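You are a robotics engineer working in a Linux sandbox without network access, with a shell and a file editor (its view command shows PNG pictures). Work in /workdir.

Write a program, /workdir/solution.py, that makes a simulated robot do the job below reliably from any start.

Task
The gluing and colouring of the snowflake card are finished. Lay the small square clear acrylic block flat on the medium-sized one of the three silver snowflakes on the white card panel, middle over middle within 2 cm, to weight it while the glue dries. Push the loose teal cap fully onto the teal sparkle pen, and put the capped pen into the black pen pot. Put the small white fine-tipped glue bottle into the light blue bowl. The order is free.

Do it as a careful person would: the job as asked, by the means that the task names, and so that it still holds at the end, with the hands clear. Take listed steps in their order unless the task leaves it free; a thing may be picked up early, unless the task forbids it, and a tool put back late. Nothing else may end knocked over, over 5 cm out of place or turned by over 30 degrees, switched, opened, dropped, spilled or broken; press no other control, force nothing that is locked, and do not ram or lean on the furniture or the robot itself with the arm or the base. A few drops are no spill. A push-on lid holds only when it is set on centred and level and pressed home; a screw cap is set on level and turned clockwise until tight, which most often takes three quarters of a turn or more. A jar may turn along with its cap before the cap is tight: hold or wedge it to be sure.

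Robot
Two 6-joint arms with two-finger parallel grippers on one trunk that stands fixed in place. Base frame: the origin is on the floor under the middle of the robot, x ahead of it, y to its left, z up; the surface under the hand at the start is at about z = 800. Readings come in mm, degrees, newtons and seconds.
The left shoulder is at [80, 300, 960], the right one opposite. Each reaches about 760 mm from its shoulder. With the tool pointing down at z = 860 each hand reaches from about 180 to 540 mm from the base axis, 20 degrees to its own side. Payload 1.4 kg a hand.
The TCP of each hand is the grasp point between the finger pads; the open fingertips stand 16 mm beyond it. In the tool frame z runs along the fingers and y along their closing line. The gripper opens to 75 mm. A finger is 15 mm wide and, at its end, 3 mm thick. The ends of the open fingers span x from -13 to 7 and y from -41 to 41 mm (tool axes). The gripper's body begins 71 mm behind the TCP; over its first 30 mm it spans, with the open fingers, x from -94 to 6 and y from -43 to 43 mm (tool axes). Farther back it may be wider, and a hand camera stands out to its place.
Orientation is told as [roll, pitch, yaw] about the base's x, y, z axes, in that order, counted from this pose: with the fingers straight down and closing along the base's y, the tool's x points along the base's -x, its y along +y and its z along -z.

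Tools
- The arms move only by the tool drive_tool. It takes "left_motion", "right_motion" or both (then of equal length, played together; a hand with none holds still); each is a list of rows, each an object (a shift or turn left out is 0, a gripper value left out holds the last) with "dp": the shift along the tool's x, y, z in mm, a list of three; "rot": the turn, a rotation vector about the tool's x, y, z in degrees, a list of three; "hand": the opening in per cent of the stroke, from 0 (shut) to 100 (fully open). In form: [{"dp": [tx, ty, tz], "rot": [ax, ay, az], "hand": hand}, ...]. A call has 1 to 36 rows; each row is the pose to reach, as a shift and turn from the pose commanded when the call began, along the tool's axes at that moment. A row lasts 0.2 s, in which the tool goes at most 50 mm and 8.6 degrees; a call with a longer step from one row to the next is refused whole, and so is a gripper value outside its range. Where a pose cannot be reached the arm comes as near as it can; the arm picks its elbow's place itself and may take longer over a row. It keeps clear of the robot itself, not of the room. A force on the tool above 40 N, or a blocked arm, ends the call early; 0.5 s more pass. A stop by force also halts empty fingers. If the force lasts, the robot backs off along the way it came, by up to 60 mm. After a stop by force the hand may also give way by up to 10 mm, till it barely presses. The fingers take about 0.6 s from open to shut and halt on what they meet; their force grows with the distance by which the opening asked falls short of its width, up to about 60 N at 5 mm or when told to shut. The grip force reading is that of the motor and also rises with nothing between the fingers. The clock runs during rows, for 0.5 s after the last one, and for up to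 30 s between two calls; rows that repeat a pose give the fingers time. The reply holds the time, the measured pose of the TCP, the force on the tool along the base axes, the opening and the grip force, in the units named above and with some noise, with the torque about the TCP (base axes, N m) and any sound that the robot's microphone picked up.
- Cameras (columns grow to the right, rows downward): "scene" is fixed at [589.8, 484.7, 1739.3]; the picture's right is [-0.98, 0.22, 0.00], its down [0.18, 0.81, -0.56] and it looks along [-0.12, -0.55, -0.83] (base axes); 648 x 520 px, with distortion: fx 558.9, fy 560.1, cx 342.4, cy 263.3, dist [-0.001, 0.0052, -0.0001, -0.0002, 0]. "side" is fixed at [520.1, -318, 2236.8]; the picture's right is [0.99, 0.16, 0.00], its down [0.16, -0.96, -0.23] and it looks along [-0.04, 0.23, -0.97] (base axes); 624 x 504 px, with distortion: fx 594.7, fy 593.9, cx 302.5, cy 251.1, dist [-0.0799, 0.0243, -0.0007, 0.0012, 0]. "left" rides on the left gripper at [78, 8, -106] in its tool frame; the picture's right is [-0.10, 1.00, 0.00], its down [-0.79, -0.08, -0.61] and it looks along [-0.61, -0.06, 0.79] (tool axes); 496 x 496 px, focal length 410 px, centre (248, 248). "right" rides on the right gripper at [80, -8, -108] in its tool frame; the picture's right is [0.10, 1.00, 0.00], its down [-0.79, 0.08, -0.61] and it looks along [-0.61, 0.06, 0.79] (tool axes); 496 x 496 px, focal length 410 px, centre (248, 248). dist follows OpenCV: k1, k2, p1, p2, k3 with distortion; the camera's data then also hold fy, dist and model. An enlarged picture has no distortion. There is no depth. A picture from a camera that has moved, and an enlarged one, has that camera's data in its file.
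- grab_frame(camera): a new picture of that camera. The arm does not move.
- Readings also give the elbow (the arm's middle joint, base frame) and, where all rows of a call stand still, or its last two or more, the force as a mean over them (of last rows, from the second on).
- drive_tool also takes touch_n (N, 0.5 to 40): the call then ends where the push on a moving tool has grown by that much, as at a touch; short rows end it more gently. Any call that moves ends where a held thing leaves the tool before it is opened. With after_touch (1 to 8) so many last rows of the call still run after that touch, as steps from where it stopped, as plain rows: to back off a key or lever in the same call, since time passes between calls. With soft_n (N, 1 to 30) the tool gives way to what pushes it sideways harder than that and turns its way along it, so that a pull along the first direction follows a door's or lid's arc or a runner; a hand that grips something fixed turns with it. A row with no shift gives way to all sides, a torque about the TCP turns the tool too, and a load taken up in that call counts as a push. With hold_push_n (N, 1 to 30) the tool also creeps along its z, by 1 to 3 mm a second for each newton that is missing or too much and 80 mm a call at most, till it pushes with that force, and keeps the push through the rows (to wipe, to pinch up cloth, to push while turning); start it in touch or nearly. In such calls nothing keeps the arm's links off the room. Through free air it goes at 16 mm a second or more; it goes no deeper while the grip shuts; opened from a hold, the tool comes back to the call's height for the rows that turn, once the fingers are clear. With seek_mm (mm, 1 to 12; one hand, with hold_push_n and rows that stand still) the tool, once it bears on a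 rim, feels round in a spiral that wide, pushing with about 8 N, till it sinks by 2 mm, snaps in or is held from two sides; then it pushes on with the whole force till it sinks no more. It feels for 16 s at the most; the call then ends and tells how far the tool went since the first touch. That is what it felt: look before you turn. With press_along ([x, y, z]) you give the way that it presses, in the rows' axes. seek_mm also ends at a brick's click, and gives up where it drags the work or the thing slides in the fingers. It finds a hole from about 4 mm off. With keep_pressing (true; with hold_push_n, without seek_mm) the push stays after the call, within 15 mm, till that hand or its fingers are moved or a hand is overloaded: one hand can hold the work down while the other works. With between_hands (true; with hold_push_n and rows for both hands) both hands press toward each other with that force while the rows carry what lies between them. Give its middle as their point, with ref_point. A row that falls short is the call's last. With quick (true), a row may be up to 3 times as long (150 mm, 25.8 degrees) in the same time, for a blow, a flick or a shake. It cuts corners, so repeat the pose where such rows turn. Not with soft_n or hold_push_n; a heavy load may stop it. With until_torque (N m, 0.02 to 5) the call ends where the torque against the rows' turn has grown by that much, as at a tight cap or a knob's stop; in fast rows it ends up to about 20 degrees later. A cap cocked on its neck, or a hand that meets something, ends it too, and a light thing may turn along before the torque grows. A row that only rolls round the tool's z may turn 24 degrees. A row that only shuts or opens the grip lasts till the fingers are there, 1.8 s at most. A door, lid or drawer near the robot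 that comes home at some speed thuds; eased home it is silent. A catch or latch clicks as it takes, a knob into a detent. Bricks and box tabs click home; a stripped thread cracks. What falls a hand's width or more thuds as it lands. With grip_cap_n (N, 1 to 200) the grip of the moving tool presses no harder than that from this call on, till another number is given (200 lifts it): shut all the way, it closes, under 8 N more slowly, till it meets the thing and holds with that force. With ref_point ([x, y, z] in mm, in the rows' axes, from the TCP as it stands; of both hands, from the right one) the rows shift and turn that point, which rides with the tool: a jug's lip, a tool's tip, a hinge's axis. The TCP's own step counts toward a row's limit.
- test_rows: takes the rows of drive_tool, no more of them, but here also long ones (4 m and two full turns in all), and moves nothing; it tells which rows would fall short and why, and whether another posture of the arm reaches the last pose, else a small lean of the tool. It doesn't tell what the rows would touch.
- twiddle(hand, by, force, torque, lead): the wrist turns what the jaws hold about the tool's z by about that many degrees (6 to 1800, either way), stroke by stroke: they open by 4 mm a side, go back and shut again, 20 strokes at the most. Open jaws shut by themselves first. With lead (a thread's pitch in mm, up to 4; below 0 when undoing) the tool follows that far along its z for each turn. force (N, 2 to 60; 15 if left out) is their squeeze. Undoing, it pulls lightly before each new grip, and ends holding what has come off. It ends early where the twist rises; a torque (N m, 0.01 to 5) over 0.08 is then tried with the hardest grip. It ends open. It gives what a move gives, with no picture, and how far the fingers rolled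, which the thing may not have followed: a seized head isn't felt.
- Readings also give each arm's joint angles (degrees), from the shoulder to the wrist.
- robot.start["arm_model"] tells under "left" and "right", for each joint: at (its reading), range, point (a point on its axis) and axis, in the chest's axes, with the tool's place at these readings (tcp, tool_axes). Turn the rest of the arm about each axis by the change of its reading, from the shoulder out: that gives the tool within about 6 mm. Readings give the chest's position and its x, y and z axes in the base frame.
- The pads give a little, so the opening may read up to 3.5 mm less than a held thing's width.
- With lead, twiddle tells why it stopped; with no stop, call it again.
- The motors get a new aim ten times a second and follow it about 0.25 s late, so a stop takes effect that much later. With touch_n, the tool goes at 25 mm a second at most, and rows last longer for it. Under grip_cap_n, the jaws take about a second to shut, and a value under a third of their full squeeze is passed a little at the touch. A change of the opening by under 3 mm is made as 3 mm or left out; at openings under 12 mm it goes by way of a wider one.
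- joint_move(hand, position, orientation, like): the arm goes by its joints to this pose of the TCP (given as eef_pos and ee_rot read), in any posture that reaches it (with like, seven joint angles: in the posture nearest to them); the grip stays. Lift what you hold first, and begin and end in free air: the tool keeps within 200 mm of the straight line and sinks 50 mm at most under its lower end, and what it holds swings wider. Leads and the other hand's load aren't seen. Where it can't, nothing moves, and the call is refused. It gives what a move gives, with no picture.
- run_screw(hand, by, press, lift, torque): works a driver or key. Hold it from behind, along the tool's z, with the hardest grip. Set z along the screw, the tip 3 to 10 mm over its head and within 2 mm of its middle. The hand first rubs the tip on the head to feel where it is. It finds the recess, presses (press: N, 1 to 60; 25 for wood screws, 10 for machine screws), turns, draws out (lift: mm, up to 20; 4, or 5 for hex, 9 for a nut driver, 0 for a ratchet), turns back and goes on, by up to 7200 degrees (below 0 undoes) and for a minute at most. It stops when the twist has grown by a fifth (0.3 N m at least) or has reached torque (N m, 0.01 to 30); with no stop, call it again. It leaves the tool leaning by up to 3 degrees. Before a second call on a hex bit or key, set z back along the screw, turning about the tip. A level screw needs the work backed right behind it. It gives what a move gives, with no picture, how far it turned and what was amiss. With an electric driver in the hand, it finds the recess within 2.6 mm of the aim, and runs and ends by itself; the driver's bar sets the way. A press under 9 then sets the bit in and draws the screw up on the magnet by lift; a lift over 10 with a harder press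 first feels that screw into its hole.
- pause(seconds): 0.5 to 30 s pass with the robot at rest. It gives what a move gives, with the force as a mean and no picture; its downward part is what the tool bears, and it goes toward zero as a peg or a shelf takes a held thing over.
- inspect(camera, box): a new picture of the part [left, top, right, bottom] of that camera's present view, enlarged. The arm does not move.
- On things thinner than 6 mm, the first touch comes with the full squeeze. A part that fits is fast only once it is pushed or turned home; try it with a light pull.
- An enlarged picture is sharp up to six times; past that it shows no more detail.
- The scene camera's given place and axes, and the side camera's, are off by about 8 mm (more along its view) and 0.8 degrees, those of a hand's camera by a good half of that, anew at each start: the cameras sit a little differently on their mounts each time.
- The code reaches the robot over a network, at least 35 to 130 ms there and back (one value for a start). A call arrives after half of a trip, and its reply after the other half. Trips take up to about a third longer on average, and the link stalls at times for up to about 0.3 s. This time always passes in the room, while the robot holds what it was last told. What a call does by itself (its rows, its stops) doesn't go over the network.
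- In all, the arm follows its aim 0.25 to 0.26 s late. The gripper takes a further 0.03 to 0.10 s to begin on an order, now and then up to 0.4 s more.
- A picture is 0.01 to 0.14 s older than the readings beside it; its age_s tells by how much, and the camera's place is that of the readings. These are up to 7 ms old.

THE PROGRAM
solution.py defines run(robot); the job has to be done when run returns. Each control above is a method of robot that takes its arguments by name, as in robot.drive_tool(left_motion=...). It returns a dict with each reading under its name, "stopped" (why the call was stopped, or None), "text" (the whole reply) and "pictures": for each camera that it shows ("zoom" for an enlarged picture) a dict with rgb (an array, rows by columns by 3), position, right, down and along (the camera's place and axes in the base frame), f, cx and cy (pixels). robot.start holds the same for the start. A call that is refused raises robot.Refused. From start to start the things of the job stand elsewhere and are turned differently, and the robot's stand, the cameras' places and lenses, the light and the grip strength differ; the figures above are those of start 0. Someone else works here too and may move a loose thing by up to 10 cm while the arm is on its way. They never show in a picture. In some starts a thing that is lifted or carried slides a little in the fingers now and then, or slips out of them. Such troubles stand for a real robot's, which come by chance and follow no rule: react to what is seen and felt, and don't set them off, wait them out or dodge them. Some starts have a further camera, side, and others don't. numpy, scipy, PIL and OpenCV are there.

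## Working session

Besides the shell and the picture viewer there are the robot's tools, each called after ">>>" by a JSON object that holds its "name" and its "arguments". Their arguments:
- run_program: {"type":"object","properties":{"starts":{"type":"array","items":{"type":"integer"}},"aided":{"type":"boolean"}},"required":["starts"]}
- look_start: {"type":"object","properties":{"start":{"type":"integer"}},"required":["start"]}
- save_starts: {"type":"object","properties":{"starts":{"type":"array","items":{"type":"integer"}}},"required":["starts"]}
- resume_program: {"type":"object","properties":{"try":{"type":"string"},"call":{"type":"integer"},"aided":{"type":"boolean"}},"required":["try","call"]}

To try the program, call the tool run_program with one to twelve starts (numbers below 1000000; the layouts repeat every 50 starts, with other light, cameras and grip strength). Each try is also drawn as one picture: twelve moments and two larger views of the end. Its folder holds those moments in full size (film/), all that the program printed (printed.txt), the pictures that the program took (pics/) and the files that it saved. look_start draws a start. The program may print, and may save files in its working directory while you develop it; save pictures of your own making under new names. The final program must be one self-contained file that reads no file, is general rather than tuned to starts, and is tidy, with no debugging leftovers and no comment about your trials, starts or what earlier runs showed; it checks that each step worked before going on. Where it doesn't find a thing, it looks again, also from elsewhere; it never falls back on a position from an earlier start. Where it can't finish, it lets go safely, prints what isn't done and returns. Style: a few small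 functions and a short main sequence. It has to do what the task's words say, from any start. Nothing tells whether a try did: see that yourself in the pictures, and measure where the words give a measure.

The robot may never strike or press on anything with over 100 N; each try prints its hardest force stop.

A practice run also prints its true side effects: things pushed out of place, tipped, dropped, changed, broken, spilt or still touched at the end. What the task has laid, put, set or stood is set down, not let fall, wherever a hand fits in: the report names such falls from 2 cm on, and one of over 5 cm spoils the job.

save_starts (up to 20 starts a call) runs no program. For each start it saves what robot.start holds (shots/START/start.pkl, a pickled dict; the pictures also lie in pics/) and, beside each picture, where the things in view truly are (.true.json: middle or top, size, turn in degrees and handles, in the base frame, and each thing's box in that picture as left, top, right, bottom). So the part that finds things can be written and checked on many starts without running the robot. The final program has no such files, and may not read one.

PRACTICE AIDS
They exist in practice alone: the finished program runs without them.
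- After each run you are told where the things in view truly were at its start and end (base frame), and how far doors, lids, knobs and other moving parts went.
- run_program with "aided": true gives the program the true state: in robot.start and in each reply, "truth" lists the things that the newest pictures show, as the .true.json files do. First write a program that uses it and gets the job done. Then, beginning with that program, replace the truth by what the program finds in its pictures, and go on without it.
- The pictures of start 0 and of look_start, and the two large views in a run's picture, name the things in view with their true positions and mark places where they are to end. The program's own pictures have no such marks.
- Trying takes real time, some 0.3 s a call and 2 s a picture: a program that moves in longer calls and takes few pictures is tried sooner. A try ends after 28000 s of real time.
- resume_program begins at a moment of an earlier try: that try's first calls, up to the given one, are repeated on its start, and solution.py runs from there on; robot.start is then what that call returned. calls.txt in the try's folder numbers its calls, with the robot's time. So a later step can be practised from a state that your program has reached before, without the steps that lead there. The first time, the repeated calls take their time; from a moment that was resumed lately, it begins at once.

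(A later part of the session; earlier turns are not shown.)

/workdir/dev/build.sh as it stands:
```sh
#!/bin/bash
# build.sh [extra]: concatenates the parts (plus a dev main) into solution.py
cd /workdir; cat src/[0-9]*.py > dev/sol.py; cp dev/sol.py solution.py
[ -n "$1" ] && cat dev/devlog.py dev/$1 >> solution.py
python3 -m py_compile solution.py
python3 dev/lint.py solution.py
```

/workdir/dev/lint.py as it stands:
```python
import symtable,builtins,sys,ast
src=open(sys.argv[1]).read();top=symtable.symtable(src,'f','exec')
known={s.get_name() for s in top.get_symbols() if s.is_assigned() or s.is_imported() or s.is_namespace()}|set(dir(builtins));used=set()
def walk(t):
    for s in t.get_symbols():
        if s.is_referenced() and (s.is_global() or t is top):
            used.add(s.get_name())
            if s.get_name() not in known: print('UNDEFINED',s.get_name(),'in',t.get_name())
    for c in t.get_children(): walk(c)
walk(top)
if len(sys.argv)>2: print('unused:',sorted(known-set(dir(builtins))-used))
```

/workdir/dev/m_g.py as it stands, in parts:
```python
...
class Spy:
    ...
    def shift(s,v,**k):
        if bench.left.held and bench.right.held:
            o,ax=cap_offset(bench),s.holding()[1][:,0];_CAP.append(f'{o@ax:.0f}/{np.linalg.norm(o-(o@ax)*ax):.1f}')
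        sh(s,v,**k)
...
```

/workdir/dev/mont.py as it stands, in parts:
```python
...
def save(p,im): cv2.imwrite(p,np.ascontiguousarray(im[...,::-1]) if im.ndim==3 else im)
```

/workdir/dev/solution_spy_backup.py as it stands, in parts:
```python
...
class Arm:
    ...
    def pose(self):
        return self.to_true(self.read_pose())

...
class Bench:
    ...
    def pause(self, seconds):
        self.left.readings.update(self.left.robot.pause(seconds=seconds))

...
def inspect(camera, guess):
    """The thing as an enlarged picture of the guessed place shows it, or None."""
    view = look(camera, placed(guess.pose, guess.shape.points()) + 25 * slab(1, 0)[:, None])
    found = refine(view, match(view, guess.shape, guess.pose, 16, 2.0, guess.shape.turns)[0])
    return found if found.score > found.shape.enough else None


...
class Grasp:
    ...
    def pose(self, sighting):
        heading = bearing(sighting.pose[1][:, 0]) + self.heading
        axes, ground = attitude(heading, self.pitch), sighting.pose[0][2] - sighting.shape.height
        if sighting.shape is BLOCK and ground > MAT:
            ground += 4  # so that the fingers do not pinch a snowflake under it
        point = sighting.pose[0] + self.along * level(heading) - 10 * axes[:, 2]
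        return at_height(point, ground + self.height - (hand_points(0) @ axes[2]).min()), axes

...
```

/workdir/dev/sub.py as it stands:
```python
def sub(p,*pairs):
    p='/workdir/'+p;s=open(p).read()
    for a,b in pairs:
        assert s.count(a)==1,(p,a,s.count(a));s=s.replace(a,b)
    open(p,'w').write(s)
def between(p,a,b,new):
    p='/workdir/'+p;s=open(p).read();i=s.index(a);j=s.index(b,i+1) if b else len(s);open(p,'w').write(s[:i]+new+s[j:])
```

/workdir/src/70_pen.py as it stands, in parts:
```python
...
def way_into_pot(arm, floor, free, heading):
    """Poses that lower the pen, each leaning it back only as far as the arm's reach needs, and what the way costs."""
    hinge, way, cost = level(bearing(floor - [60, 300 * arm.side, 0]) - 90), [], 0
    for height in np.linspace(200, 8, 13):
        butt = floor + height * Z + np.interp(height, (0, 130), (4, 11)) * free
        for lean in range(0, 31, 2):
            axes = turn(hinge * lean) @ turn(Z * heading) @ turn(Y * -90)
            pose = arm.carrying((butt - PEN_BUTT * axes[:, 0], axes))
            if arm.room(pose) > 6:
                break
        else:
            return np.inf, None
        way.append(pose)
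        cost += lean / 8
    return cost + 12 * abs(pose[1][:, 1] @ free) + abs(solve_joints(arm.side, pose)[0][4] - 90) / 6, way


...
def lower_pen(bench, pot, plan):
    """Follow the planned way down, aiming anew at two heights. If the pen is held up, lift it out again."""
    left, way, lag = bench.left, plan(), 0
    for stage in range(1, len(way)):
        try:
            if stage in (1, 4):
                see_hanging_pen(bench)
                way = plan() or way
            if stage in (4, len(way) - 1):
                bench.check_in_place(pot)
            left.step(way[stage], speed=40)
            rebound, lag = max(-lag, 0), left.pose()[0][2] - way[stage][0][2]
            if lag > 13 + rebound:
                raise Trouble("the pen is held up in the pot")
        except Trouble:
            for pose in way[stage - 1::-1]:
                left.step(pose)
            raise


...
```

View /workdir/runs/074_start227/probe.png

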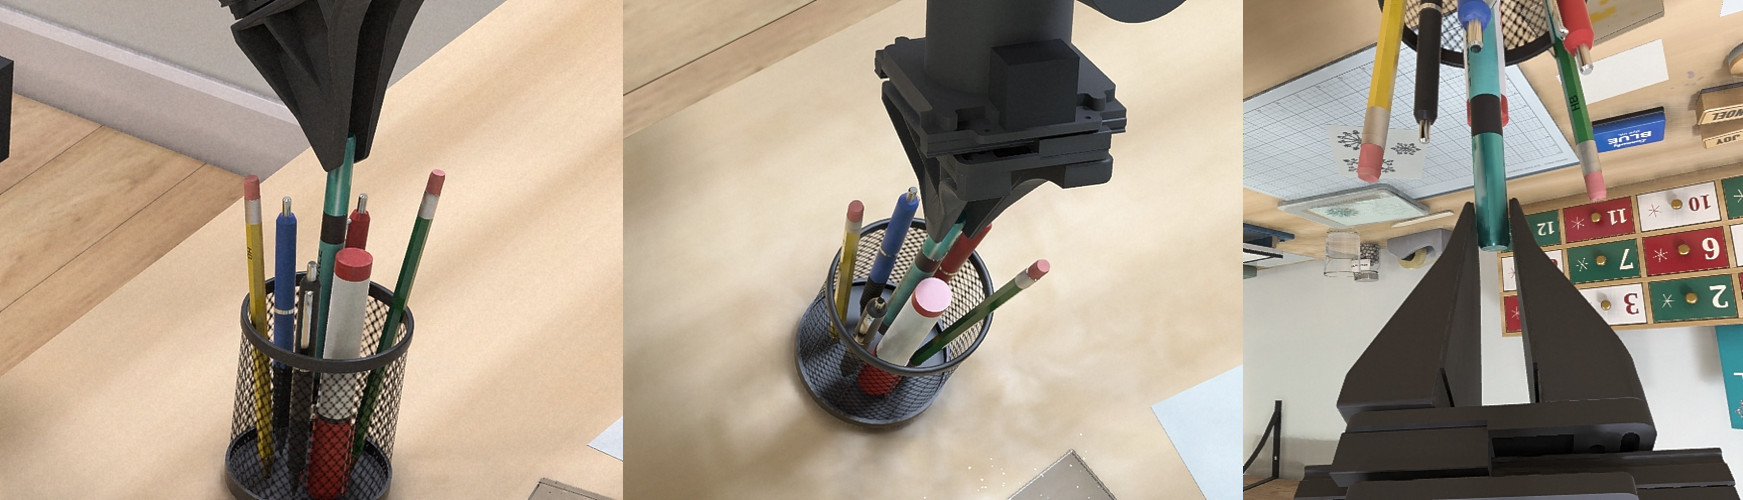

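>>> {"name": "resume_program", "arguments": {"try": "073_start227", "call": 291, "aided": true}}

```text
start 227: the program ran to its end; ended at 406 s after 5 calls; force stops 0; side effects: pen teal/cap is still touched; picture: runs/075_start227/film.png
truly, at the start (base frame, mm): small acrylic block middle [526.0, -43.0, 805.0], turned -57.0 degrees; medium silver snowflake middle [677.0, 3.0, 804.0], turned -88.0 degrees; teal sparkle pen middle [445.0, 99.0, 806.0], turned -90.0 degrees; pen pot middle [473.0, 250.0, 849.0], turned 161.0 degrees; fine-tip glue bottle middle [525.0, -120.0, 812.0], turned -90.0 degrees; blue sorting bowl middle [455.0, -279.0, 821.0], turned 68.0 degrees; pen middle [447.0, 260.0, 875.0], turned -17.0 degrees; pencil middle [449.0, 229.0, 889.0], turned 42.0 degrees; pen middle [466.0, 278.0, 875.0], turned -79.0 degrees; pen middle [478.0, 222.0, 875.0], turned 97.0 degrees; marker pen middle [488.0, 243.0, 871.0], turned -92.0 degrees; pencil middle [497.0, 271.0, 889.0], turned -137.0 degrees; silver sparkle pen middle [614.0, -368.0, 806.0], turned 95.0 degrees; glue nozzle middle [565.0, -120.0, 812.0], turned -90.0 degrees; silver pen cap middle [619.0, -424.0, 806.0], turned 95.0 degrees; red stopper pin middle [648.0, -245.0, 802.0], turned -165.0 degrees
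truly, at the end (base frame, mm): small acrylic block middle [526.0, -43.0, 805.0], turned -57.0 degrees; medium silver snowflake middle [677.0, 3.0, 804.0], turned -88.0 degrees; teal sparkle pen middle [483.0, 246.0, 920.0], turned -37.0 degrees; pen pot middle [473.0, 250.0, 849.0], turned 162.0 degrees; fine-tip glue bottle middle [457.0, -280.0, 828.0], turned -90.0 degrees; blue sorting bowl middle [455.0, -279.0, 821.0], turned 68.0 degrees; teal pen cap middle [481.0, 247.0, 975.0], turned -138.0 degrees; pencil middle [497.0, 271.0, 889.0], turned -136.0 degrees; pencil middle [450.0, 228.0, 889.0], turned 43.0 degrees; pen middle [478.0, 222.0, 875.0], turned 98.0 degrees; pen middle [447.0, 260.0, 875.0], turned -16.0 degrees; pen middle [466.0, 278.0, 874.0], turned -79.0 degrees; marker pen middle [499.0, 241.0, 871.0], turned -124.0 degrees; large acrylic block middle [605.0, 275.0, 806.0], turned -82.0 degrees; white background card middle [620.0, 400.0, 800.0], turned -94.0 degrees; cream note card middle [705.0, 275.0, 800.0], turned -87.0 degrees
teal sparkle pen [483.0, 246.0, 920.0] 1 [11.0, 11.0, 139.0] [850.0, 989.0]
pen pot [473.0, 250.0, 849.0] 0 [80.0, 80.0, 98.0] [800.0, 898.0]
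teal pen cap [481.0, 247.0, 975.0] 2 [11.0, 11.0, 40.0] [955.0, 996.0]
pencil [497.0, 271.0, 889.0] 83 [172.0, 8.0, 8.0] [803.0, 975.0]
pencil [450.0, 228.0, 889.0] 96 [172.0, 8.0, 8.0] [803.0, 975.0]
pen [478.0, 222.0, 875.0] 91 [142.0, 12.0, 10.0] [803.0, 946.0]
pen [447.0, 260.0, 875.0] 96 [142.0, 12.0, 10.0] [803.0, 946.0]
pen [466.0, 278.0, 874.0] 83 [142.0, 12.0, 10.0] [803.0, 946.0]
marker pen [499.0, 241.0, 871.0] 91 [135.0, 20.0, 18.0] [804.0, 939.0]
[478.8, 248.3, 990.4] [5.7, -42.6, -25.2] [2.2, -0.1, 8.7]
```

```bash
cd /workdir; python3 - <<'E'
import sys; sys.path.insert(0,'dev')
from sub import sub
sub('src/70_pen.py',
("""            rebound, lag = max(-lag, 0), left.pose()[0][2] - way[stage][0][2]
            if lag > 13 + rebound:
""","""            earlier, lag = lag, left.pose()[0][2] - way[stage][0][2]
            if lag + min(earlier, 0) > 13:
                left.shift((lag + max(earlier, 0) + 8) * Z)
"""),
("for pose in way[stage - 1::-1]:","for pose in way[max(stage - 2, 0)::-1]:"),
("np.interp(height, (0, 130), (4, 11))","np.interp(height, (8, 56), (5, 11))"))
E
dev/build.sh m_g.py; tail -18 runs/073_start236/log.txt | cut -c1-220; tail -32 runs/073_start236/calls.txt | cut -c1-100
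```

```text
UNDEFINED tweak in run
== put_pen_in_pot 386s [-15. -31. 108.  61.  80. -10.] [-16. -30. 109.  62.  80.  -6.]
  flake [0. 0. 0.] 0.117
386s inspect scene block@[514.5 -65.9 805. ]/-3:0.60 -> block@[514.  -65.9 805. ]/-3:0.59 cpu0.1
386s best_grasp block@[514.  -65.9 805. ]/-3:0.59 -> left h0 p42 a-14 cpu0.3
  confirm block 0.55 [ 3.4 -1.2  0. ]
  grip left 47.0 26.1 [497.5 -66.5 817.5] [-1.6, 2.1, 0.8]
408s lift block@[514.  -65.9 805. ]/-3:0.59 left h0 p42 a-14 -> left cpu0.2
  flake [0. 0. 0.] 0.116
CHECK slid False 0.56 (array([ 1.7, -4.8, -3.3]), 8)
CHECK low 9.8 true (10.0, 8)
   ~MOVED medium silver snowflake [727.   3. 804.] -> [731.   1. 804.] yaw -84.0 tilt 0 between 424s and 439s
  flake [ 50. -46.   0.] 0.041
  blockfit [-2.9 -1.1  5. ] 0.38
  blockfit [-2.9 -1.1  5. ] 0.4
  blockfit [-2.9 -1.1  5. ] 0.4
CHECK block 0.4 seen [-2.9 -1.1  5. ] true [-7.  0.  5.]
== lay_block_on_flake 448s [-15. -32. 109.  61.  80. -11.] [-16. -30. 109.  62.  80.  -6.]
448s PRINT Done.
265 399.5 s drive_tool
266 400.7 s drive_tool
267 401.7 s drive_tool
268 402.9 s drive_tool
269 403.8 s drive_tool
270 405.8 s drive_tool
271 405.9 s grab_frame
272 406.9 s drive_tool
273 408.4 s drive_tool
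274 408.5 s inspect
275 412.6 s drive_tool
276 413.6 s drive_tool
277 413.8 s grab_frame
278 415.1 s drive_tool
279 416.1 s drive_tool
280 416.9 s drive_tool
281 418.3 s drive_tool
282 419.5 s drive_tool
283 420.5 s drive_tool
284 421.5 s drive_tool
285 422.6 s drive_tool
286 423.6 s drive_tool
287 423.7 s grab_frame
288 425.2 s drive_tool
289 428.5 s drive_tool
290 436.4 s drive_tool
291 438.6 s drive_tool
292 439.4 s drive_tool
293 439.5 s inspect
294 439.7 s inspect
295 448.5 s pause
296 448.6 s inspect
```

```bash
cd /workdir; cp solution.py dev/solution_spy_backup.py; cat > solution.py <<'E'
import numpy as np, json
from PIL import Image
def run(robot):
    out=[]
    def shot():
      for cam in ('scene','side'):
        r=robot.grab_frame(camera=cam);p=r['pictures'][cam]
        P=np.array([727,3,810.])-np.array(p['position']);d=P@np.array(p['along']);u=p['cx']+p['f']*(P@np.array(p['right']))/d;v=p['cy']+p['f']*(P@np.array(p['down']))/d
        h=44
        r=robot.inspect(camera=cam,box=[int(u-h*1.2),int(v-h),int(u+h*1.2),int(v+h)]);out.append(r['pictures']['zoom']['rgb'])
        for t in r['truth']:
            if ('snowflake' in t['name'] or 'block' in t['name'] or 'card' in t['name']) and cam=='side': print(t['name'],t['centre'],t.get('yaw'),t.get('tilt'),t.get('foot_top_z'))
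    shot()
    print(robot.start['left_eef_pos'],robot.start['left_ee_rot'],robot.start['left_force'],robot.start['left_grip_width'])
    robot.pause(seconds=3);shot()
    H=400
    Image.fromarray(np.hstack([np.array(Image.fromarray(o).resize((o.shape[1]*H//o.shape[0],H))) for o in out])).save('probe.png')
E
```

```text
(no output)
```

>>> {"name": "resume_program", "arguments": {"try": "073_start236", "call": 288, "aided": true}}

```text
start 236: the program ran to its end; ended at 430 s after 9 calls; force stops 0; side effects: none; picture: runs/076_start236/film.png
truly, at the start (base frame, mm): small acrylic block middle [511.0, -67.0, 805.0], turned -3.0 degrees; medium silver snowflake middle [727.0, 3.0, 804.0], turned -88.0 degrees; teal sparkle pen middle [495.0, 99.0, 806.0], turned -90.0 degrees; pen pot middle [459.0, 303.0, 849.0], turned 176.0 degrees; fine-tip glue bottle middle [575.0, -120.0, 812.0], turned -90.0 degrees; blue sorting bowl middle [413.0, -255.0, 821.0], turned 165.0 degrees; pen middle [431.0, 306.0, 875.0], turned -2.0 degrees; pencil middle [441.0, 276.0, 889.0], turned 57.0 degrees; pen middle [445.0, 328.0, 875.0], turned -64.0 degrees; pen middle [471.0, 277.0, 875.0], turned 112.0 degrees; marker pen middle [475.0, 300.0, 871.0], turned -77.0 degrees; pencil middle [476.0, 330.0, 889.0], turned -122.0 degrees; silver sparkle pen middle [664.0, -368.0, 806.0], turned 95.0 degrees; glue nozzle middle [615.0, -120.0, 812.0], turned -90.0 degrees; teal pen cap middle [560.0, 130.0, 820.0], turned -90.0 degrees; silver pen cap middle [669.0, -424.0, 806.0], turned 95.0 degrees
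truly, at the end (base frame, mm): small acrylic block middle [724.0, 1.0, 809.0], turned -19.0 degrees; medium silver snowflake middle [731.0, 1.0, 804.0], turned -84.0 degrees; teal sparkle pen middle [455.0, 304.0, 873.0], turned -69.0 degrees; pen pot middle [459.0, 303.0, 849.0], turned 176.0 degrees; fine-tip glue bottle middle [415.0, -255.0, 828.0], turned -40.0 degrees; blue sorting bowl middle [413.0, -255.0, 821.0], turned 165.0 degrees; white card panel middle [768.0, -5.0, 804.0], turned -129.0 degrees; small silver snowflake middle [769.0, 33.0, 804.0], turned -67.0 degrees; grid paper pad middle [774.0, -11.0, 802.0], turned -90.0 degrees; large silver snowflake middle [784.0, -34.0, 804.0], turned -33.0 degrees; practice card middle [906.0, -143.0, 816.0], turned -100.0 degrees; scratched cutting plate middle [901.0, -157.0, 814.0], turned -96.0 degrees; aqua snowflake middle [882.0, -178.0, 817.0], turned -77.0 degrees; frosted base plate middle [902.0, -162.0, 807.0], turned -97.0 degrees; yellow plastic shim middle [908.0, -159.0, 812.0], turned -93.0 degrees; large acrylic block middle [655.0, 275.0, 806.0], turned -82.0 degrees
small acrylic block [724.0, 1.0, 809.0] -19.0 0 [804.0, 814.0]
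medium silver snowflake [731.0, 1.0, 804.0] -84.0 0 [804.0, 804.0]
white card panel [768.0, -5.0, 804.0] -129.0 0 [803.0, 804.0]
small silver snowflake [769.0, 33.0, 804.0] -67.0 0 [804.0, 804.0]
large silver snowflake [784.0, -34.0, 804.0] -33.0 0 [804.0, 804.0]
practice card [906.0, -143.0, 816.0] -100.0 0 [815.0, 816.0]
aqua snowflake [882.0, -178.0, 817.0] -77.0 0 [816.0, 817.0]
large acrylic block [655.0, 275.0, 806.0] -82.0 0 [800.0, 812.0]
[701.4, 7.9, 835.2] [-1.2, -57.3, -22.3] [4.8, -1.9, -0.5] 63.0
small acrylic block [724.0, 1.0, 809.0] -19.0 0 [804.0, 814.0]
medium silver snowflake [731.0, 1.0, 804.0] -84.0 0 [804.0, 804.0]
white card panel [768.0, -5.0, 804.0] -129.0 0 [803.0, 804.0]
small silver snowflake [769.0, 33.0, 804.0] -67.0 0 [804.0, 804.0]
large silver snowflake [784.0, -34.0, 804.0] -33.0 0 [804.0, 804.0]
practice card [906.0, -143.0, 816.0] -100.0 0 [815.0, 816.0]
aqua snowflake [882.0, -178.0, 817.0] -77.0 0 [816.0, 817.0]
large acrylic block [655.0, 275.0, 806.0] -82.0 0 [800.0, 812.0]
```

```bash
cd /workdir; dev/build.sh m_g.py
```

```text
UNDEFINED tweak in run
```

>>> {"name": "run_program", "arguments": {"starts": [227,225,238,239,250,251,252,253,254,255,256,257], "aided": true}}

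```text
start 227: the program ran to its end; ended at 473 s after 346 calls; force stops 0; side effects: none; picture: runs/077_start227/film.png
truly, at the start (base frame, mm): small acrylic block middle [526.0, -43.0, 805.0], turned -57.0 degrees; medium silver snowflake middle [677.0, 3.0, 804.0], turned -88.0 degrees; teal sparkle pen middle [445.0, 99.0, 806.0], turned -90.0 degrees; pen pot middle [473.0, 250.0, 849.0], turned 161.0 degrees; fine-tip glue bottle middle [525.0, -120.0, 812.0], turned -90.0 degrees; blue sorting bowl middle [455.0, -279.0, 821.0], turned 68.0 degrees; pen middle [447.0, 260.0, 875.0], turned -17.0 degrees; pencil middle [449.0, 229.0, 889.0], turned 42.0 degrees; pen middle [466.0, 278.0, 875.0], turned -79.0 degrees; pen middle [478.0, 222.0, 875.0], turned 97.0 degrees; marker pen middle [488.0, 243.0, 871.0], turned -92.0 degrees; pencil middle [497.0, 271.0, 889.0], turned -137.0 degrees; silver sparkle pen middle [614.0, -368.0, 806.0], turned 95.0 degrees; glue nozzle middle [565.0, -120.0, 812.0], turned -90.0 degrees; silver pen cap middle [619.0, -424.0, 806.0], turned 95.0 degrees; red stopper pin middle [648.0, -245.0, 802.0], turned -165.0 degrees
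truly, at the end (base frame, mm): small acrylic block middle [675.0, 7.0, 809.0], turned -25.0 degrees; medium silver snowflake middle [677.0, 3.0, 804.0], turned -88.0 degrees; teal sparkle pen middle [473.0, 250.0, 873.0], turned -35.0 degrees; pen pot middle [473.0, 250.0, 849.0], turned 161.0 degrees; fine-tip glue bottle middle [458.0, -280.0, 828.0], turned -96.0 degrees; blue sorting bowl middle [455.0, -279.0, 821.0], turned 68.0 degrees; teal pen cap middle [473.0, 250.0, 929.0], turned -137.0 degrees; pen middle [447.0, 260.0, 875.0], turned -17.0 degrees; pencil middle [449.0, 229.0, 889.0], turned 42.0 degrees; pen middle [466.0, 278.0, 875.0], turned -79.0 degrees; pencil middle [497.0, 271.0, 889.0], turned -137.0 degrees; pen middle [478.0, 222.0, 875.0], turned 97.0 degrees; marker pen middle [488.0, 243.0, 871.0], turned -92.0 degrees; glue nozzle middle [496.0, -280.0, 840.0], turned -96.0 degrees; silver sparkle pen middle [614.0, -368.0, 806.0], turned 95.0 degrees; large acrylic block middle [605.0, 275.0, 806.0], turned -82.0 degrees

start 225: the program ran to its end; ended at 502 s after 334 calls; force stops 0; side effects: none; picture: runs/077_start225/film.png
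truly, at the start (base frame, mm): small acrylic block middle [558.0, -5.0, 805.0], turned 165.0 degrees; medium silver snowflake middle [727.0, 53.0, 804.0], turned -88.0 degrees; teal sparkle pen middle [495.0, 149.0, 806.0], turned -90.0 degrees; pen pot middle [545.0, 379.0, 849.0], turned 73.0 degrees; fine-tip glue bottle middle [575.0, -70.0, 812.0], turned -90.0 degrees; blue sorting bowl middle [483.0, -210.0, 821.0], turned 47.0 degrees; pen middle [517.0, 373.0, 875.0], turned 9.0 degrees; marker pen middle [538.0, 364.0, 871.0], turned 180.0 degrees; pencil middle [523.0, 402.0, 889.0], turned -46.0 degrees; pencil middle [567.0, 356.0, 889.0], turned 135.0 degrees; pen middle [554.0, 406.0, 875.0], turned -105.0 degrees; pen middle [573.0, 387.0, 875.0], turned -167.0 degrees; teal pen cap middle [560.0, 180.0, 820.0], turned -90.0 degrees; large acrylic block middle [655.0, 325.0, 806.0], turned -82.0 degrees; silver sparkle pen middle [664.0, -318.0, 806.0], turned 95.0 degrees; silver pen cap middle [669.0, -374.0, 806.0], turned 95.0 degrees
truly, at the end (base frame, mm): small acrylic block middle [716.0, 57.0, 809.0], turned 159.0 degrees; medium silver snowflake middle [727.0, 53.0, 804.0], turned -88.0 degrees; teal sparkle pen middle [547.0, 382.0, 873.0], turned 14.0 degrees; pen pot middle [545.0, 379.0, 849.0], turned 73.0 degrees; fine-tip glue bottle middle [487.0, -211.0, 828.0], turned -90.0 degrees; blue sorting bowl middle [483.0, -210.0, 821.0], turned 47.0 degrees; teal pen cap middle [547.0, 382.0, 929.0], turned -12.0 degrees; pencil middle [523.0, 402.0, 889.0], turned -46.0 degrees; pen middle [517.0, 373.0, 875.0], turned 9.0 degrees; marker pen middle [538.0, 364.0, 871.0], turned 180.0 degrees; pencil middle [567.0, 356.0,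 889.0], turned 135.0 degrees; pen middle [554.0, 406.0, 875.0], turned -105.0 degrees; pen middle [573.0, 387.0, 875.0], turned -167.0 degrees; glue nozzle middle [525.0, -211.0, 840.0], turned -90.0 degrees

start 238: the program ran to its end; ended at 445 s after 319 calls; force stops 0; side effects: none; picture: runs/077_start238/film.png
truly, at the start (base frame, mm): small acrylic block middle [475.0, 40.0, 805.0], turned -114.0 degrees; medium silver snowflake middle [727.0, 103.0, 804.0], turned -88.0 degrees; teal sparkle pen middle [495.0, 199.0, 806.0], turned -90.0 degrees; pen pot middle [513.0, 330.0, 849.0], turned -7.0 degrees; fine-tip glue bottle middle [575.0, -20.0, 812.0], turned -90.0 degrees; blue sorting bowl middle [494.0, -270.0, 821.0], turned -168.0 degrees; pencil middle [494.0, 304.0, 889.0], turned 55.0 degrees; marker pen middle [497.0, 334.0, 871.0], turned 100.0 degrees; pen middle [503.0, 356.0, 875.0], turned -71.0 degrees; pen middle [525.0, 304.0, 875.0], turned 113.0 degrees; pencil middle [532.0, 356.0, 889.0], turned -126.0 degrees; pen middle [541.0, 326.0, 875.0], turned 175.0 degrees; teal pen cap middle [560.0, 230.0, 820.0], turned -90.0 degrees; silver sparkle pen middle [664.0, -268.0, 806.0], turned 95.0 degrees; silver pen cap middle [669.0, -324.0, 806.0], turned 95.0 degrees; medium snowflake die middle [645.0, -425.0, 800.0], turned -90.0 degrees
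truly, at the end (base frame, mm): small acrylic block middle [725.0, 103.0, 809.0], turned -107.0 degrees; medium silver snowflake middle [727.0, 103.0, 804.0], turned -88.0 degrees; teal sparkle pen middle [522.0, 329.0, 873.0], turned -11.0 degrees; pen pot middle [513.0, 330.0, 849.0], turned -7.0 degrees; fine-tip glue bottle middle [493.0, -272.0, 827.0], turned -92.0 degrees; blue sorting bowl middle [494.0, -270.0, 821.0], turned -168.0 degrees; teal pen cap middle [522.0, 329.0, 929.0], turned -140.0 degrees; pencil middle [494.0, 304.0, 889.0], turned 56.0 degrees; pen middle [503.0, 356.0, 875.0], turned -71.0 degrees; marker pen middle [497.0, 334.0, 871.0], turned 100.0 degrees; pencil middle [532.0, 356.0, 889.0], turned -126.0 degrees; pen middle [525.0, 304.0, 874.0], turned 113.0 degrees; pen middle [541.0, 327.0, 875.0], turned -175.0 degrees; glue nozzle middle [531.0, -274.0, 839.0], turned -92.0 degrees

start 239: the program ran to its end; ended at 437 s after 307 calls; force stops 0; side effects: none; picture: runs/077_start239/film.png
truly, at the start (base frame, mm): small acrylic block middle [440.0, 69.0, 805.0], turned -3.0 degrees; medium silver snowflake middle [627.0, 53.0, 804.0], turned -88.0 degrees; teal sparkle pen middle [395.0, 149.0, 806.0], turned -90.0 degrees; pen pot middle [437.0, 305.0, 849.0], turned 138.0 degrees; fine-tip glue bottle middle [475.0, -70.0, 812.0], turned -90.0 degrees; blue sorting bowl middle [324.0, -199.0, 821.0], turned -143.0 degrees; pencil middle [467.0, 315.0, 889.0], turned -160.0 degrees; marker pen middle [448.0, 292.0, 871.0], turned -115.0 degrees; pen middle [442.0, 333.0, 875.0], turned -102.0 degrees; pen middle [430.0, 278.0, 875.0], turned 74.0 degrees; pen middle [417.0, 324.0,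 875.0], turned -40.0 degrees; pencil middle [407.0, 295.0, 889.0], turned 19.0 degrees; large acrylic block middle [555.0, 325.0, 806.0], turned -82.0 degrees; teal pen cap middle [460.0, 180.0, 820.0], turned -90.0 degrees; cream note card middle [655.0, 325.0, 800.0], turned -87.0 degrees; silver sparkle pen middle [564.0, -318.0, 806.0], turned 95.0 degrees
truly, at the end (base frame, mm): small acrylic block middle [631.0, 51.0, 809.0], turned -24.0 degrees; medium silver snowflake middle [627.0, 53.0, 804.0], turned -88.0 degrees; teal sparkle pen middle [435.0, 303.0, 873.0], turned -33.0 degrees; pen pot middle [437.0, 305.0, 849.0], turned 138.0 degrees; fine-tip glue bottle middle [324.0, -199.0, 828.0], turned -11.0 degrees; blue sorting bowl middle [324.0, -199.0, 821.0], turned -143.0 degrees; teal pen cap middle [435.0, 303.0, 929.0], turned -162.0 degrees; pencil middle [407.0, 295.0, 889.0], turned 19.0 degrees; pen middle [417.0, 324.0, 875.0], turned -40.0 degrees; pen middle [442.0, 333.0, 875.0], turned -102.0 degrees; pen middle [430.0, 278.0, 875.0], turned 74.0 degrees; pencil middle [467.0, 315.0, 889.0], turned -160.0 degrees; marker pen middle [448.0, 292.0, 871.0], turned -115.0 degrees; glue nozzle middle [331.0, -161.0, 839.0], turned -11.0 degrees; large acrylic block middle [555.0, 325.0, 806.0], turned -82.0 degrees; silver sparkle pen middle [564.0, -318.0, 806.0], turned 95.0 degrees

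start 250: the program ran to its end; ended at 419 s after 304 calls; force stops 0; side effects: none; picture: runs/077_start250/film.png
truly, at the start (base frame, mm): small acrylic block middle [452.0, -39.0, 805.0], turned -28.0 degrees; medium silver snowflake middle [727.0, 3.0, 804.0], turned -88.0 degrees; teal sparkle pen middle [495.0, 99.0, 806.0], turned -90.0 degrees; pen pot middle [446.0, 280.0, 849.0], turned 5.0 degrees; fine-tip glue bottle middle [575.0, -120.0, 812.0], turned -90.0 degrees; blue sorting bowl middle [487.0, -332.0, 821.0], turned 37.0 degrees; pen middle [430.0, 304.0, 875.0], turned -59.0 degrees; marker pen middle [429.0, 281.0, 871.0], turned 112.0 degrees; pencil middle [433.0, 251.0, 889.0], turned 67.0 degrees; pencil middle [459.0, 309.0, 889.0], turned -114.0 degrees; pen middle [463.0, 257.0, 875.0], turned 125.0 degrees; pen middle [474.0, 282.0, 875.0], turned -173.0 degrees; silver sparkle pen middle [664.0, -368.0, 806.0], turned 95.0 degrees; glue nozzle middle [615.0, -120.0, 812.0], turned -90.0 degrees; silver pen cap middle [669.0, -424.0, 806.0], turned 95.0 degrees; teal pen cap middle [560.0, 130.0, 820.0], turned -90.0 degrees
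truly, at the end (base frame, mm): small acrylic block middle [724.0, 5.0, 809.0], turned -24.0 degrees; medium silver snowflake middle [727.0, 3.0, 804.0], turned -88.0 degrees; teal sparkle pen middle [386.0, 69.0, 806.0], turned 173.0 degrees; pen pot middle [446.0, 280.0, 849.0], turned 5.0 degrees; fine-tip glue bottle middle [492.0, -333.0, 828.0], turned -90.0 degrees; blue sorting bowl middle [487.0, -332.0, 821.0], turned 37.0 degrees; pen middle [430.0, 304.0, 875.0], turned -59.0 degrees; pencil middle [433.0, 251.0, 889.0], turned 67.0 degrees; pencil middle [459.0, 309.0, 889.0], turned -114.0 degrees; marker pen middle [429.0, 281.0, 871.0], turned 112.0 degrees; pen middle [463.0, 257.0, 875.0], turned 125.0 degrees; pen middle [474.0, 282.0, 875.0], turned -173.0 degrees; teal pen cap middle [451.0, 276.0, 824.0], turned -97.0 degrees; glue nozzle middle [530.0, -332.0, 841.0], turned -90.0 degrees

start 251: the program ran to its end; ended at 414 s after 290 calls; force stops 0; side effects: none; picture: runs/077_start251/film.png
truly, at the start (base frame, mm): small acrylic block middle [462.0, -12.0, 805.0], turned 119.0 degrees; medium silver snowflake middle [627.0, 53.0, 804.0], turned -88.0 degrees; teal sparkle pen middle [395.0, 149.0, 806.0], turned -90.0 degrees; pen pot middle [455.0, 393.0, 849.0], turned -88.0 degrees; fine-tip glue bottle middle [475.0, -70.0, 812.0], turned -90.0 degrees; blue sorting bowl middle [311.0, -175.0, 821.0], turned -164.0 degrees; pen middle [431.0, 377.0, 875.0], turned 32.0 degrees; pencil middle [427.0, 407.0, 889.0], turned -26.0 degrees; pen middle [455.0, 365.0, 875.0], turned 94.0 degrees; silver sparkle pen middle [564.0, -318.0, 806.0], turned 95.0 degrees; marker pen middle [456.0, 410.0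, 871.0], turned 19.0 degrees; pencil middle [483.0, 378.0, 889.0], turned 153.0 degrees; pen middle [479.0, 407.0, 875.0], turned -152.0 degrees; silver pen cap middle [569.0, -374.0, 806.0], turned 95.0 degrees; teal pen cap middle [460.0, 180.0, 820.0], turned -90.0 degrees; gold sparkle pen middle [601.0, -322.0, 806.0], turned 98.0 degrees
truly, at the end (base frame, mm): small acrylic block middle [627.0, 52.0, 809.0], turned 157.0 degrees; medium silver snowflake middle [627.0, 53.0, 804.0], turned -88.0 degrees; teal sparkle pen middle [459.0, 388.0, 873.0], turned -10.0 degrees; pen pot middle [455.0, 393.0, 849.0], turned -88.0 degrees; fine-tip glue bottle middle [311.0, -175.0, 827.0], turned 0.0 degrees; blue sorting bowl middle [311.0, -175.0, 821.0], turned -164.0 degrees; teal pen cap middle [459.0, 388.0, 929.0], turned -24.0 degrees; pencil middle [427.0, 407.0, 889.0], turned -26.0 degrees; pen middle [431.0, 377.0, 875.0], turned 32.0 degrees; pen middle [455.0, 365.0, 875.0], turned 94.0 degrees; pencil middle [483.0, 378.0, 889.0], turned 153.0 degrees; marker pen middle [456.0, 410.0, 871.0], turned 19.0 degrees; pen middle [479.0, 407.0, 875.0], turned -152.0 degrees; glue nozzle middle [311.0, -137.0, 839.0], turned 0.0 degrees; large acrylic block middle [555.0, 325.0, 806.0], turned -82.0 degrees; silver sparkle pen middle [564.0, -318.0, 806.0], turned 95.0 degrees

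start 252: the program ran to its end; ended at 437 s after 290 calls; force stops 0; side effects: none; picture: runs/077_start252/film.png
truly, at the start (base frame, mm): small acrylic block middle [472.0, -49.0, 805.0], turned 103.0 degrees; medium silver snowflake middle [727.0, 3.0, 804.0], turned -88.0 degrees; teal sparkle pen middle [495.0, 99.0, 806.0], turned -90.0 degrees; pen pot middle [505.0, 321.0, 849.0], turned -76.0 degrees; fine-tip glue bottle middle [575.0, -120.0, 812.0], turned -90.0 degrees; blue sorting bowl middle [576.0, -382.0, 821.0], turned 98.0 degrees; pencil middle [474.0, 329.0, 889.0], turned -14.0 degrees; pen middle [485.0, 300.0, 875.0], turned 44.0 degrees; marker pen middle [503.0, 338.0, 871.0], turned 30.0 degrees; pen middle [511.0, 294.0, 875.0], turned 106.0 degrees; pen middle [526.0, 340.0, 875.0], turned -140.0 degrees; pencil middle [536.0, 312.0, 889.0], turned 165.0 degrees; silver sparkle pen middle [664.0, -368.0, 806.0], turned 95.0 degrees; glue nozzle middle [615.0, -120.0, 812.0], turned -90.0 degrees; silver pen cap middle [669.0, -424.0, 806.0], turned 95.0 degrees; teal pen cap middle [560.0, 130.0, 820.0], turned -90.0 degrees
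truly, at the end (base frame, mm): small acrylic block middle [719.0, -1.0, 809.0], turned 115.0 degrees; medium silver snowflake middle [727.0, 3.0, 804.0], turned -88.0 degrees; teal sparkle pen middle [507.0, 317.0, 873.0], turned -7.0 degrees; pen pot middle [505.0, 321.0, 849.0], turned -76.0 degrees; fine-tip glue bottle middle [576.0, -382.0, 827.0], turned -90.0 degrees; blue sorting bowl middle [576.0, -382.0, 821.0], turned 98.0 degrees; pencil middle [474.0, 329.0, 889.0], turned -14.0 degrees; teal pen cap middle [507.0, 317.0, 929.0], turned -46.0 degrees; pen middle [485.0, 300.0, 875.0], turned 44.0 degrees; marker pen middle [503.0, 338.0, 871.0], turned 31.0 degrees; pen middle [511.0, 294.0, 875.0], turned 106.0 degrees; pen middle [526.0, 340.0, 875.0], turned -140.0 degrees; pencil middle [536.0, 312.0, 889.0], turned 165.0 degrees; glue nozzle middle [614.0, -382.0, 839.0], turned -90.0 degrees

start 253: the program ran to its end; ended at 494 s after 341 calls; force stops 0; side effects: none; picture: runs/077_start253/film.png
truly, at the start (base frame, mm): small acrylic block middle [481.0, -26.0, 805.0], turned 19.0 degrees; medium silver snowflake middle [727.0, 3.0, 804.0], turned -88.0 degrees; teal sparkle pen middle [495.0, 99.0, 806.0], turned -90.0 degrees; pen pot middle [453.0, 313.0, 849.0], turned 66.0 degrees; fine-tip glue bottle middle [575.0, -120.0, 812.0], turned -90.0 degrees; blue sorting bowl middle [520.0, -359.0, 821.0], turned -27.0 degrees; pen middle [425.0, 311.0, 875.0], turned 2.0 degrees; pencil middle [434.0, 339.0, 889.0], turned -53.0 degrees; marker pen middle [444.0, 299.0, 871.0], turned 172.0 degrees; pen middle [465.0, 338.0, 875.0], turned -112.0 degrees; pencil middle [472.0, 287.0, 889.0], turned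 128.0 degrees; pen middle [481.0, 317.0, 875.0], turned -174.0 degrees; silver sparkle pen middle [664.0, -368.0, 806.0], turned 95.0 degrees; glue nozzle middle [615.0, -120.0, 812.0], turned -90.0 degrees; silver pen cap middle [669.0, -424.0, 806.0], turned 95.0 degrees; teal pen cap middle [560.0, 130.0, 820.0], turned -90.0 degrees
truly, at the end (base frame, mm): small acrylic block middle [722.0, 3.0, 811.0], turned -114.0 degrees; medium silver snowflake middle [727.0, 3.0, 805.0], turned -86.0 degrees; teal sparkle pen middle [459.0, 317.0, 873.0], turned 28.0 degrees; pen pot middle [453.0, 313.0, 849.0], turned 66.0 degrees; fine-tip glue bottle middle [519.0, -359.0, 827.0], turned -91.0 degrees; blue sorting bowl middle [520.0, -359.0, 821.0], turned -27.0 degrees; teal pen cap middle [459.0, 317.0, 929.0], turned -22.0 degrees; pencil middle [434.0, 339.0, 889.0], turned -53.0 degrees; pen middle [425.0, 311.0, 875.0], turned 2.0 degrees; marker pen middle [444.0, 299.0, 871.0], turned 173.0 degrees; pencil middle [472.0, 287.0, 889.0], turned 128.0 degrees; pen middle [465.0, 338.0, 875.0], turned -112.0 degrees; pen middle [481.0, 317.0, 875.0], turned -174.0 degrees; glue nozzle middle [557.0, -359.0, 838.0], turned -91.0 degrees

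start 254: the program ran to its end; ended at 445 s after 295 calls; force stops 0; side effects: none; picture: runs/077_start254/film.png
truly, at the start (base frame, mm): small acrylic block middle [459.0, -67.0, 805.0], turned 144.0 degrees; medium silver snowflake middle [677.0, -47.0, 804.0], turned -88.0 degrees; teal sparkle pen middle [445.0, 49.0, 806.0], turned -90.0 degrees; pen pot middle [396.0, 241.0, 849.0], turned -92.0 degrees; fine-tip glue bottle middle [525.0, -170.0, 812.0], turned -90.0 degrees; blue sorting bowl middle [413.0, -270.0, 821.0], turned -154.0 degrees; pen middle [421.0, 253.0, 875.0], turned -156.0 degrees; pencil middle [423.0, 224.0, 889.0], turned 149.0 degrees; marker pen middle [399.0, 257.0, 871.0], turned 14.0 degrees; pencil middle [369.0, 258.0, 889.0], turned -30.0 degrees; pen middle [394.0, 213.0, 875.0], turned 90.0 degrees; pen middle [371.0, 227.0, 875.0], turned 28.0 degrees; large acrylic block middle [605.0, 225.0, 806.0], turned -82.0 degrees; white background card middle [620.0, 350.0, 800.0], turned -94.0 degrees; glue nozzle middle [565.0, -170.0, 812.0], turned -90.0 degrees; teal pen cap middle [510.0, 80.0, 820.0], turned -90.0 degrees
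truly, at the end (base frame, mm): small acrylic block middle [675.0, -49.0, 809.0], turned -157.0 degrees; medium silver snowflake middle [677.0, -47.0, 804.0], turned -88.0 degrees; teal sparkle pen middle [404.0, 236.0, 873.0], turned -69.0 degrees; pen pot middle [396.0, 241.0, 849.0], turned -92.0 degrees; fine-tip glue bottle middle [414.0, -268.0, 828.0], turned -40.0 degrees; blue sorting bowl middle [413.0, -270.0, 821.0], turned -154.0 degrees; teal pen cap middle [404.0, 236.0, 929.0], turned -100.0 degrees; pencil middle [369.0, 258.0, 889.0], turned -30.0 degrees; pen middle [371.0, 227.0, 874.0], turned 28.0 degrees; marker pen middle [399.0, 257.0, 871.0], turned 14.0 degrees; pen middle [421.0, 253.0, 875.0], turned -156.0 degrees; pencil middle [423.0, 224.0, 889.0], turned 149.0 degrees; pen middle [394.0, 213.0, 875.0], turned 90.0 degrees; glue nozzle middle [438.0, -239.0, 839.0], turned -40.0 degrees; silver sparkle pen middle [614.0, -418.0, 806.0], turned 95.0 degrees; large acrylic block middle [605.0, 225.0, 806.0], turned -82.0 degrees

start 255: the program ran to its end; ended at 443 s after 312 calls; force stops 0; side effects: none; picture: runs/077_start255/film.png
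truly, at the start (base frame, mm): small acrylic block middle [505.0, -4.0, 805.0], turned 43.0 degrees; medium silver snowflake middle [727.0, 53.0, 804.0], turned -88.0 degrees; teal sparkle pen middle [495.0, 149.0, 806.0], turned -90.0 degrees; pen pot middle [445.0, 312.0, 849.0], turned 27.0 degrees; fine-tip glue bottle middle [575.0, -70.0, 812.0], turned -90.0 degrees; blue sorting bowl middle [451.0, -131.0, 821.0], turned -5.0 degrees; pen middle [422.0, 328.0, 875.0], turned -37.0 degrees; marker pen middle [429.0, 307.0, 871.0], turned 133.0 degrees; pencil middle [444.0, 280.0, 889.0], turned 89.0 degrees; pencil middle [447.0, 344.0, 889.0], turned -92.0 degrees; pen middle [470.0, 297.0, 875.0], turned 147.0 degrees; pen middle [471.0, 324.0, 875.0], turned -151.0 degrees; silver sparkle pen middle [664.0, -318.0, 806.0], turned 95.0 degrees; teal pen cap middle [560.0, 180.0, 820.0], turned -90.0 degrees; silver pen cap middle [669.0, -374.0, 806.0], turned 95.0 degrees; gold sparkle pen middle [701.0, -322.0, 806.0], turned 98.0 degrees
truly, at the end (base frame, mm): small acrylic block middle [725.0, 54.0, 809.0], turned 69.0 degrees; medium silver snowflake middle [727.0, 53.0, 804.0], turned -88.0 degrees; teal sparkle pen middle [452.0, 313.0, 873.0], turned 14.0 degrees; pen pot middle [445.0, 312.0, 849.0], turned 27.0 degrees; fine-tip glue bottle middle [454.0, -133.0, 828.0], turned -93.0 degrees; blue sorting bowl middle [451.0, -131.0, 821.0], turned -5.0 degrees; teal pen cap middle [452.0, 313.0, 929.0], turned -76.0 degrees; pen middle [422.0, 328.0, 875.0], turned -37.0 degrees; pencil middle [447.0, 344.0, 889.0], turned -92.0 degrees; pencil middle [444.0, 280.0, 889.0], turned 89.0 degrees; marker pen middle [429.0, 307.0, 871.0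], turned 133.0 degrees; pen middle [471.0, 324.0, 875.0], turned -151.0 degrees; pen middle [470.0, 297.0, 875.0], turned 147.0 degrees; glue nozzle middle [491.0, -135.0, 840.0], turned -93.0 degrees

start 256: the program ran to its end; ended at 421 s after 290 calls; force stops 0; side effects: none; picture: runs/077_start256/film.png
truly, at the start (base frame, mm): small acrylic block middle [410.0, 17.0, 805.0], turned -105.0 degrees; medium silver snowflake middle [677.0, 53.0, 804.0], turned -88.0 degrees; teal sparkle pen middle [445.0, 149.0, 806.0], turned -90.0 degrees; pen pot middle [485.0, 399.0, 849.0], turned 38.0 degrees; fine-tip glue bottle middle [525.0, -70.0, 812.0], turned -90.0 degrees; blue sorting bowl middle [457.0, -246.0, 821.0], turned -7.0 degrees; pen middle [459.0, 410.0, 875.0], turned -26.0 degrees; marker pen middle [471.0, 391.0, 871.0], turned 144.0 degrees; pencil middle [490.0, 367.0, 889.0], turned 100.0 degrees; pencil middle [480.0, 431.0, 889.0], turned -81.0 degrees; pen middle [512.0, 389.0, 875.0], turned 158.0 degrees; silver sparkle pen middle [614.0, -318.0, 806.0], turned 95.0 degrees; pen middle [508.0, 415.0, 875.0], turned -140.0 degrees; teal pen cap middle [510.0, 180.0, 820.0], turned -90.0 degrees; silver pen cap middle [619.0, -374.0, 806.0], turned 95.0 degrees; gold sparkle pen middle [651.0, -322.0, 806.0], turned 98.0 degrees
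truly, at the end (base frame, mm): small acrylic block middle [675.0, 54.0, 809.0], turned -22.0 degrees; medium silver snowflake middle [677.0, 53.0, 804.0], turned -88.0 degrees; teal sparkle pen middle [493.0, 405.0, 873.0], turned 16.0 degrees; pen pot middle [485.0, 399.0, 849.0], turned 38.0 degrees; fine-tip glue bottle middle [456.0, -247.0, 827.0], turned -90.0 degrees; blue sorting bowl middle [457.0, -246.0, 821.0], turned -7.0 degrees; teal pen cap middle [493.0, 405.0, 929.0], turned -22.0 degrees; pen middle [459.0, 410.0, 875.0], turned -26.0 degrees; pencil middle [490.0, 367.0, 889.0], turned 100.0 degrees; pencil middle [480.0, 431.0, 889.0], turned -81.0 degrees; marker pen middle [471.0, 391.0, 871.0], turned 144.0 degrees; pen middle [512.0, 389.0, 875.0], turned 158.0 degrees; pen middle [508.0, 415.0, 875.0], turned -140.0 degrees; glue nozzle middle [494.0, -247.0, 839.0], turned -90.0 degrees; large acrylic block middle [605.0, 325.0, 806.0], turned -82.0 degrees; silver sparkle pen middle [614.0, -318.0, 806.0], turned 95.0 degrees

start 257: the program ran to its end; ended at 418 s after 285 calls; force stops 0; side effects: none; picture: runs/077_start257/film.png
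truly, at the start (base frame, mm): small acrylic block middle [555.0, 7.0, 805.0], turned -149.0 degrees; medium silver snowflake middle [727.0, 53.0, 804.0], turned -88.0 degrees; teal sparkle pen middle [495.0, 149.0, 806.0], turned -90.0 degrees; pen pot middle [447.0, 400.0, 849.0], turned 48.0 degrees; fine-tip glue bottle middle [575.0, -70.0, 812.0], turned -90.0 degrees; blue sorting bowl middle [410.0, -198.0, 821.0], turned 97.0 degrees; pen middle [420.0, 406.0, 875.0], turned -16.0 degrees; marker pen middle [434.0, 389.0, 871.0], turned 155.0 degrees; pencil middle [458.0, 370.0, 889.0], turned 110.0 degrees; pencil middle [437.0, 430.0, 889.0], turned -71.0 degrees; pen middle [475.0, 395.0, 875.0], turned 168.0 degrees; pen middle [466.0, 420.0, 875.0], turned -130.0 degrees; silver sparkle pen middle [664.0, -318.0, 806.0], turned 95.0 degrees; teal pen cap middle [560.0, 180.0, 820.0], turned -90.0 degrees; silver pen cap middle [669.0, -374.0, 806.0], turned 95.0 degrees; gold sparkle pen middle [701.0, -322.0, 806.0], turned 98.0 degrees
truly, at the end (base frame, mm): small acrylic block middle [723.0, 53.0, 809.0], turned 159.0 degrees; medium silver snowflake middle [727.0, 53.0, 804.0], turned -88.0 degrees; teal sparkle pen middle [456.0, 400.0, 873.0], turned 10.0 degrees; pen pot middle [447.0, 400.0, 849.0], turned 48.0 degrees; fine-tip glue bottle middle [412.0, -198.0, 828.0], turned -30.0 degrees; blue sorting bowl middle [410.0, -198.0, 821.0], turned 97.0 degrees; teal pen cap middle [456.0, 400.0, 929.0], turned -25.0 degrees; pen middle [420.0, 406.0, 875.0], turned -16.0 degrees; pencil middle [458.0, 370.0, 889.0], turned 110.0 degrees; pencil middle [437.0, 430.0, 889.0], turned -71.0 degrees; marker pen middle [434.0, 389.0,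 871.0], turned 155.0 degrees; pen middle [466.0, 420.0, 875.0], turned -130.0 degrees; pen middle [475.0, 395.0, 875.0], turned 168.0 degrees; glue nozzle middle [431.0, -166.0, 839.0], turned -30.0 degrees
```

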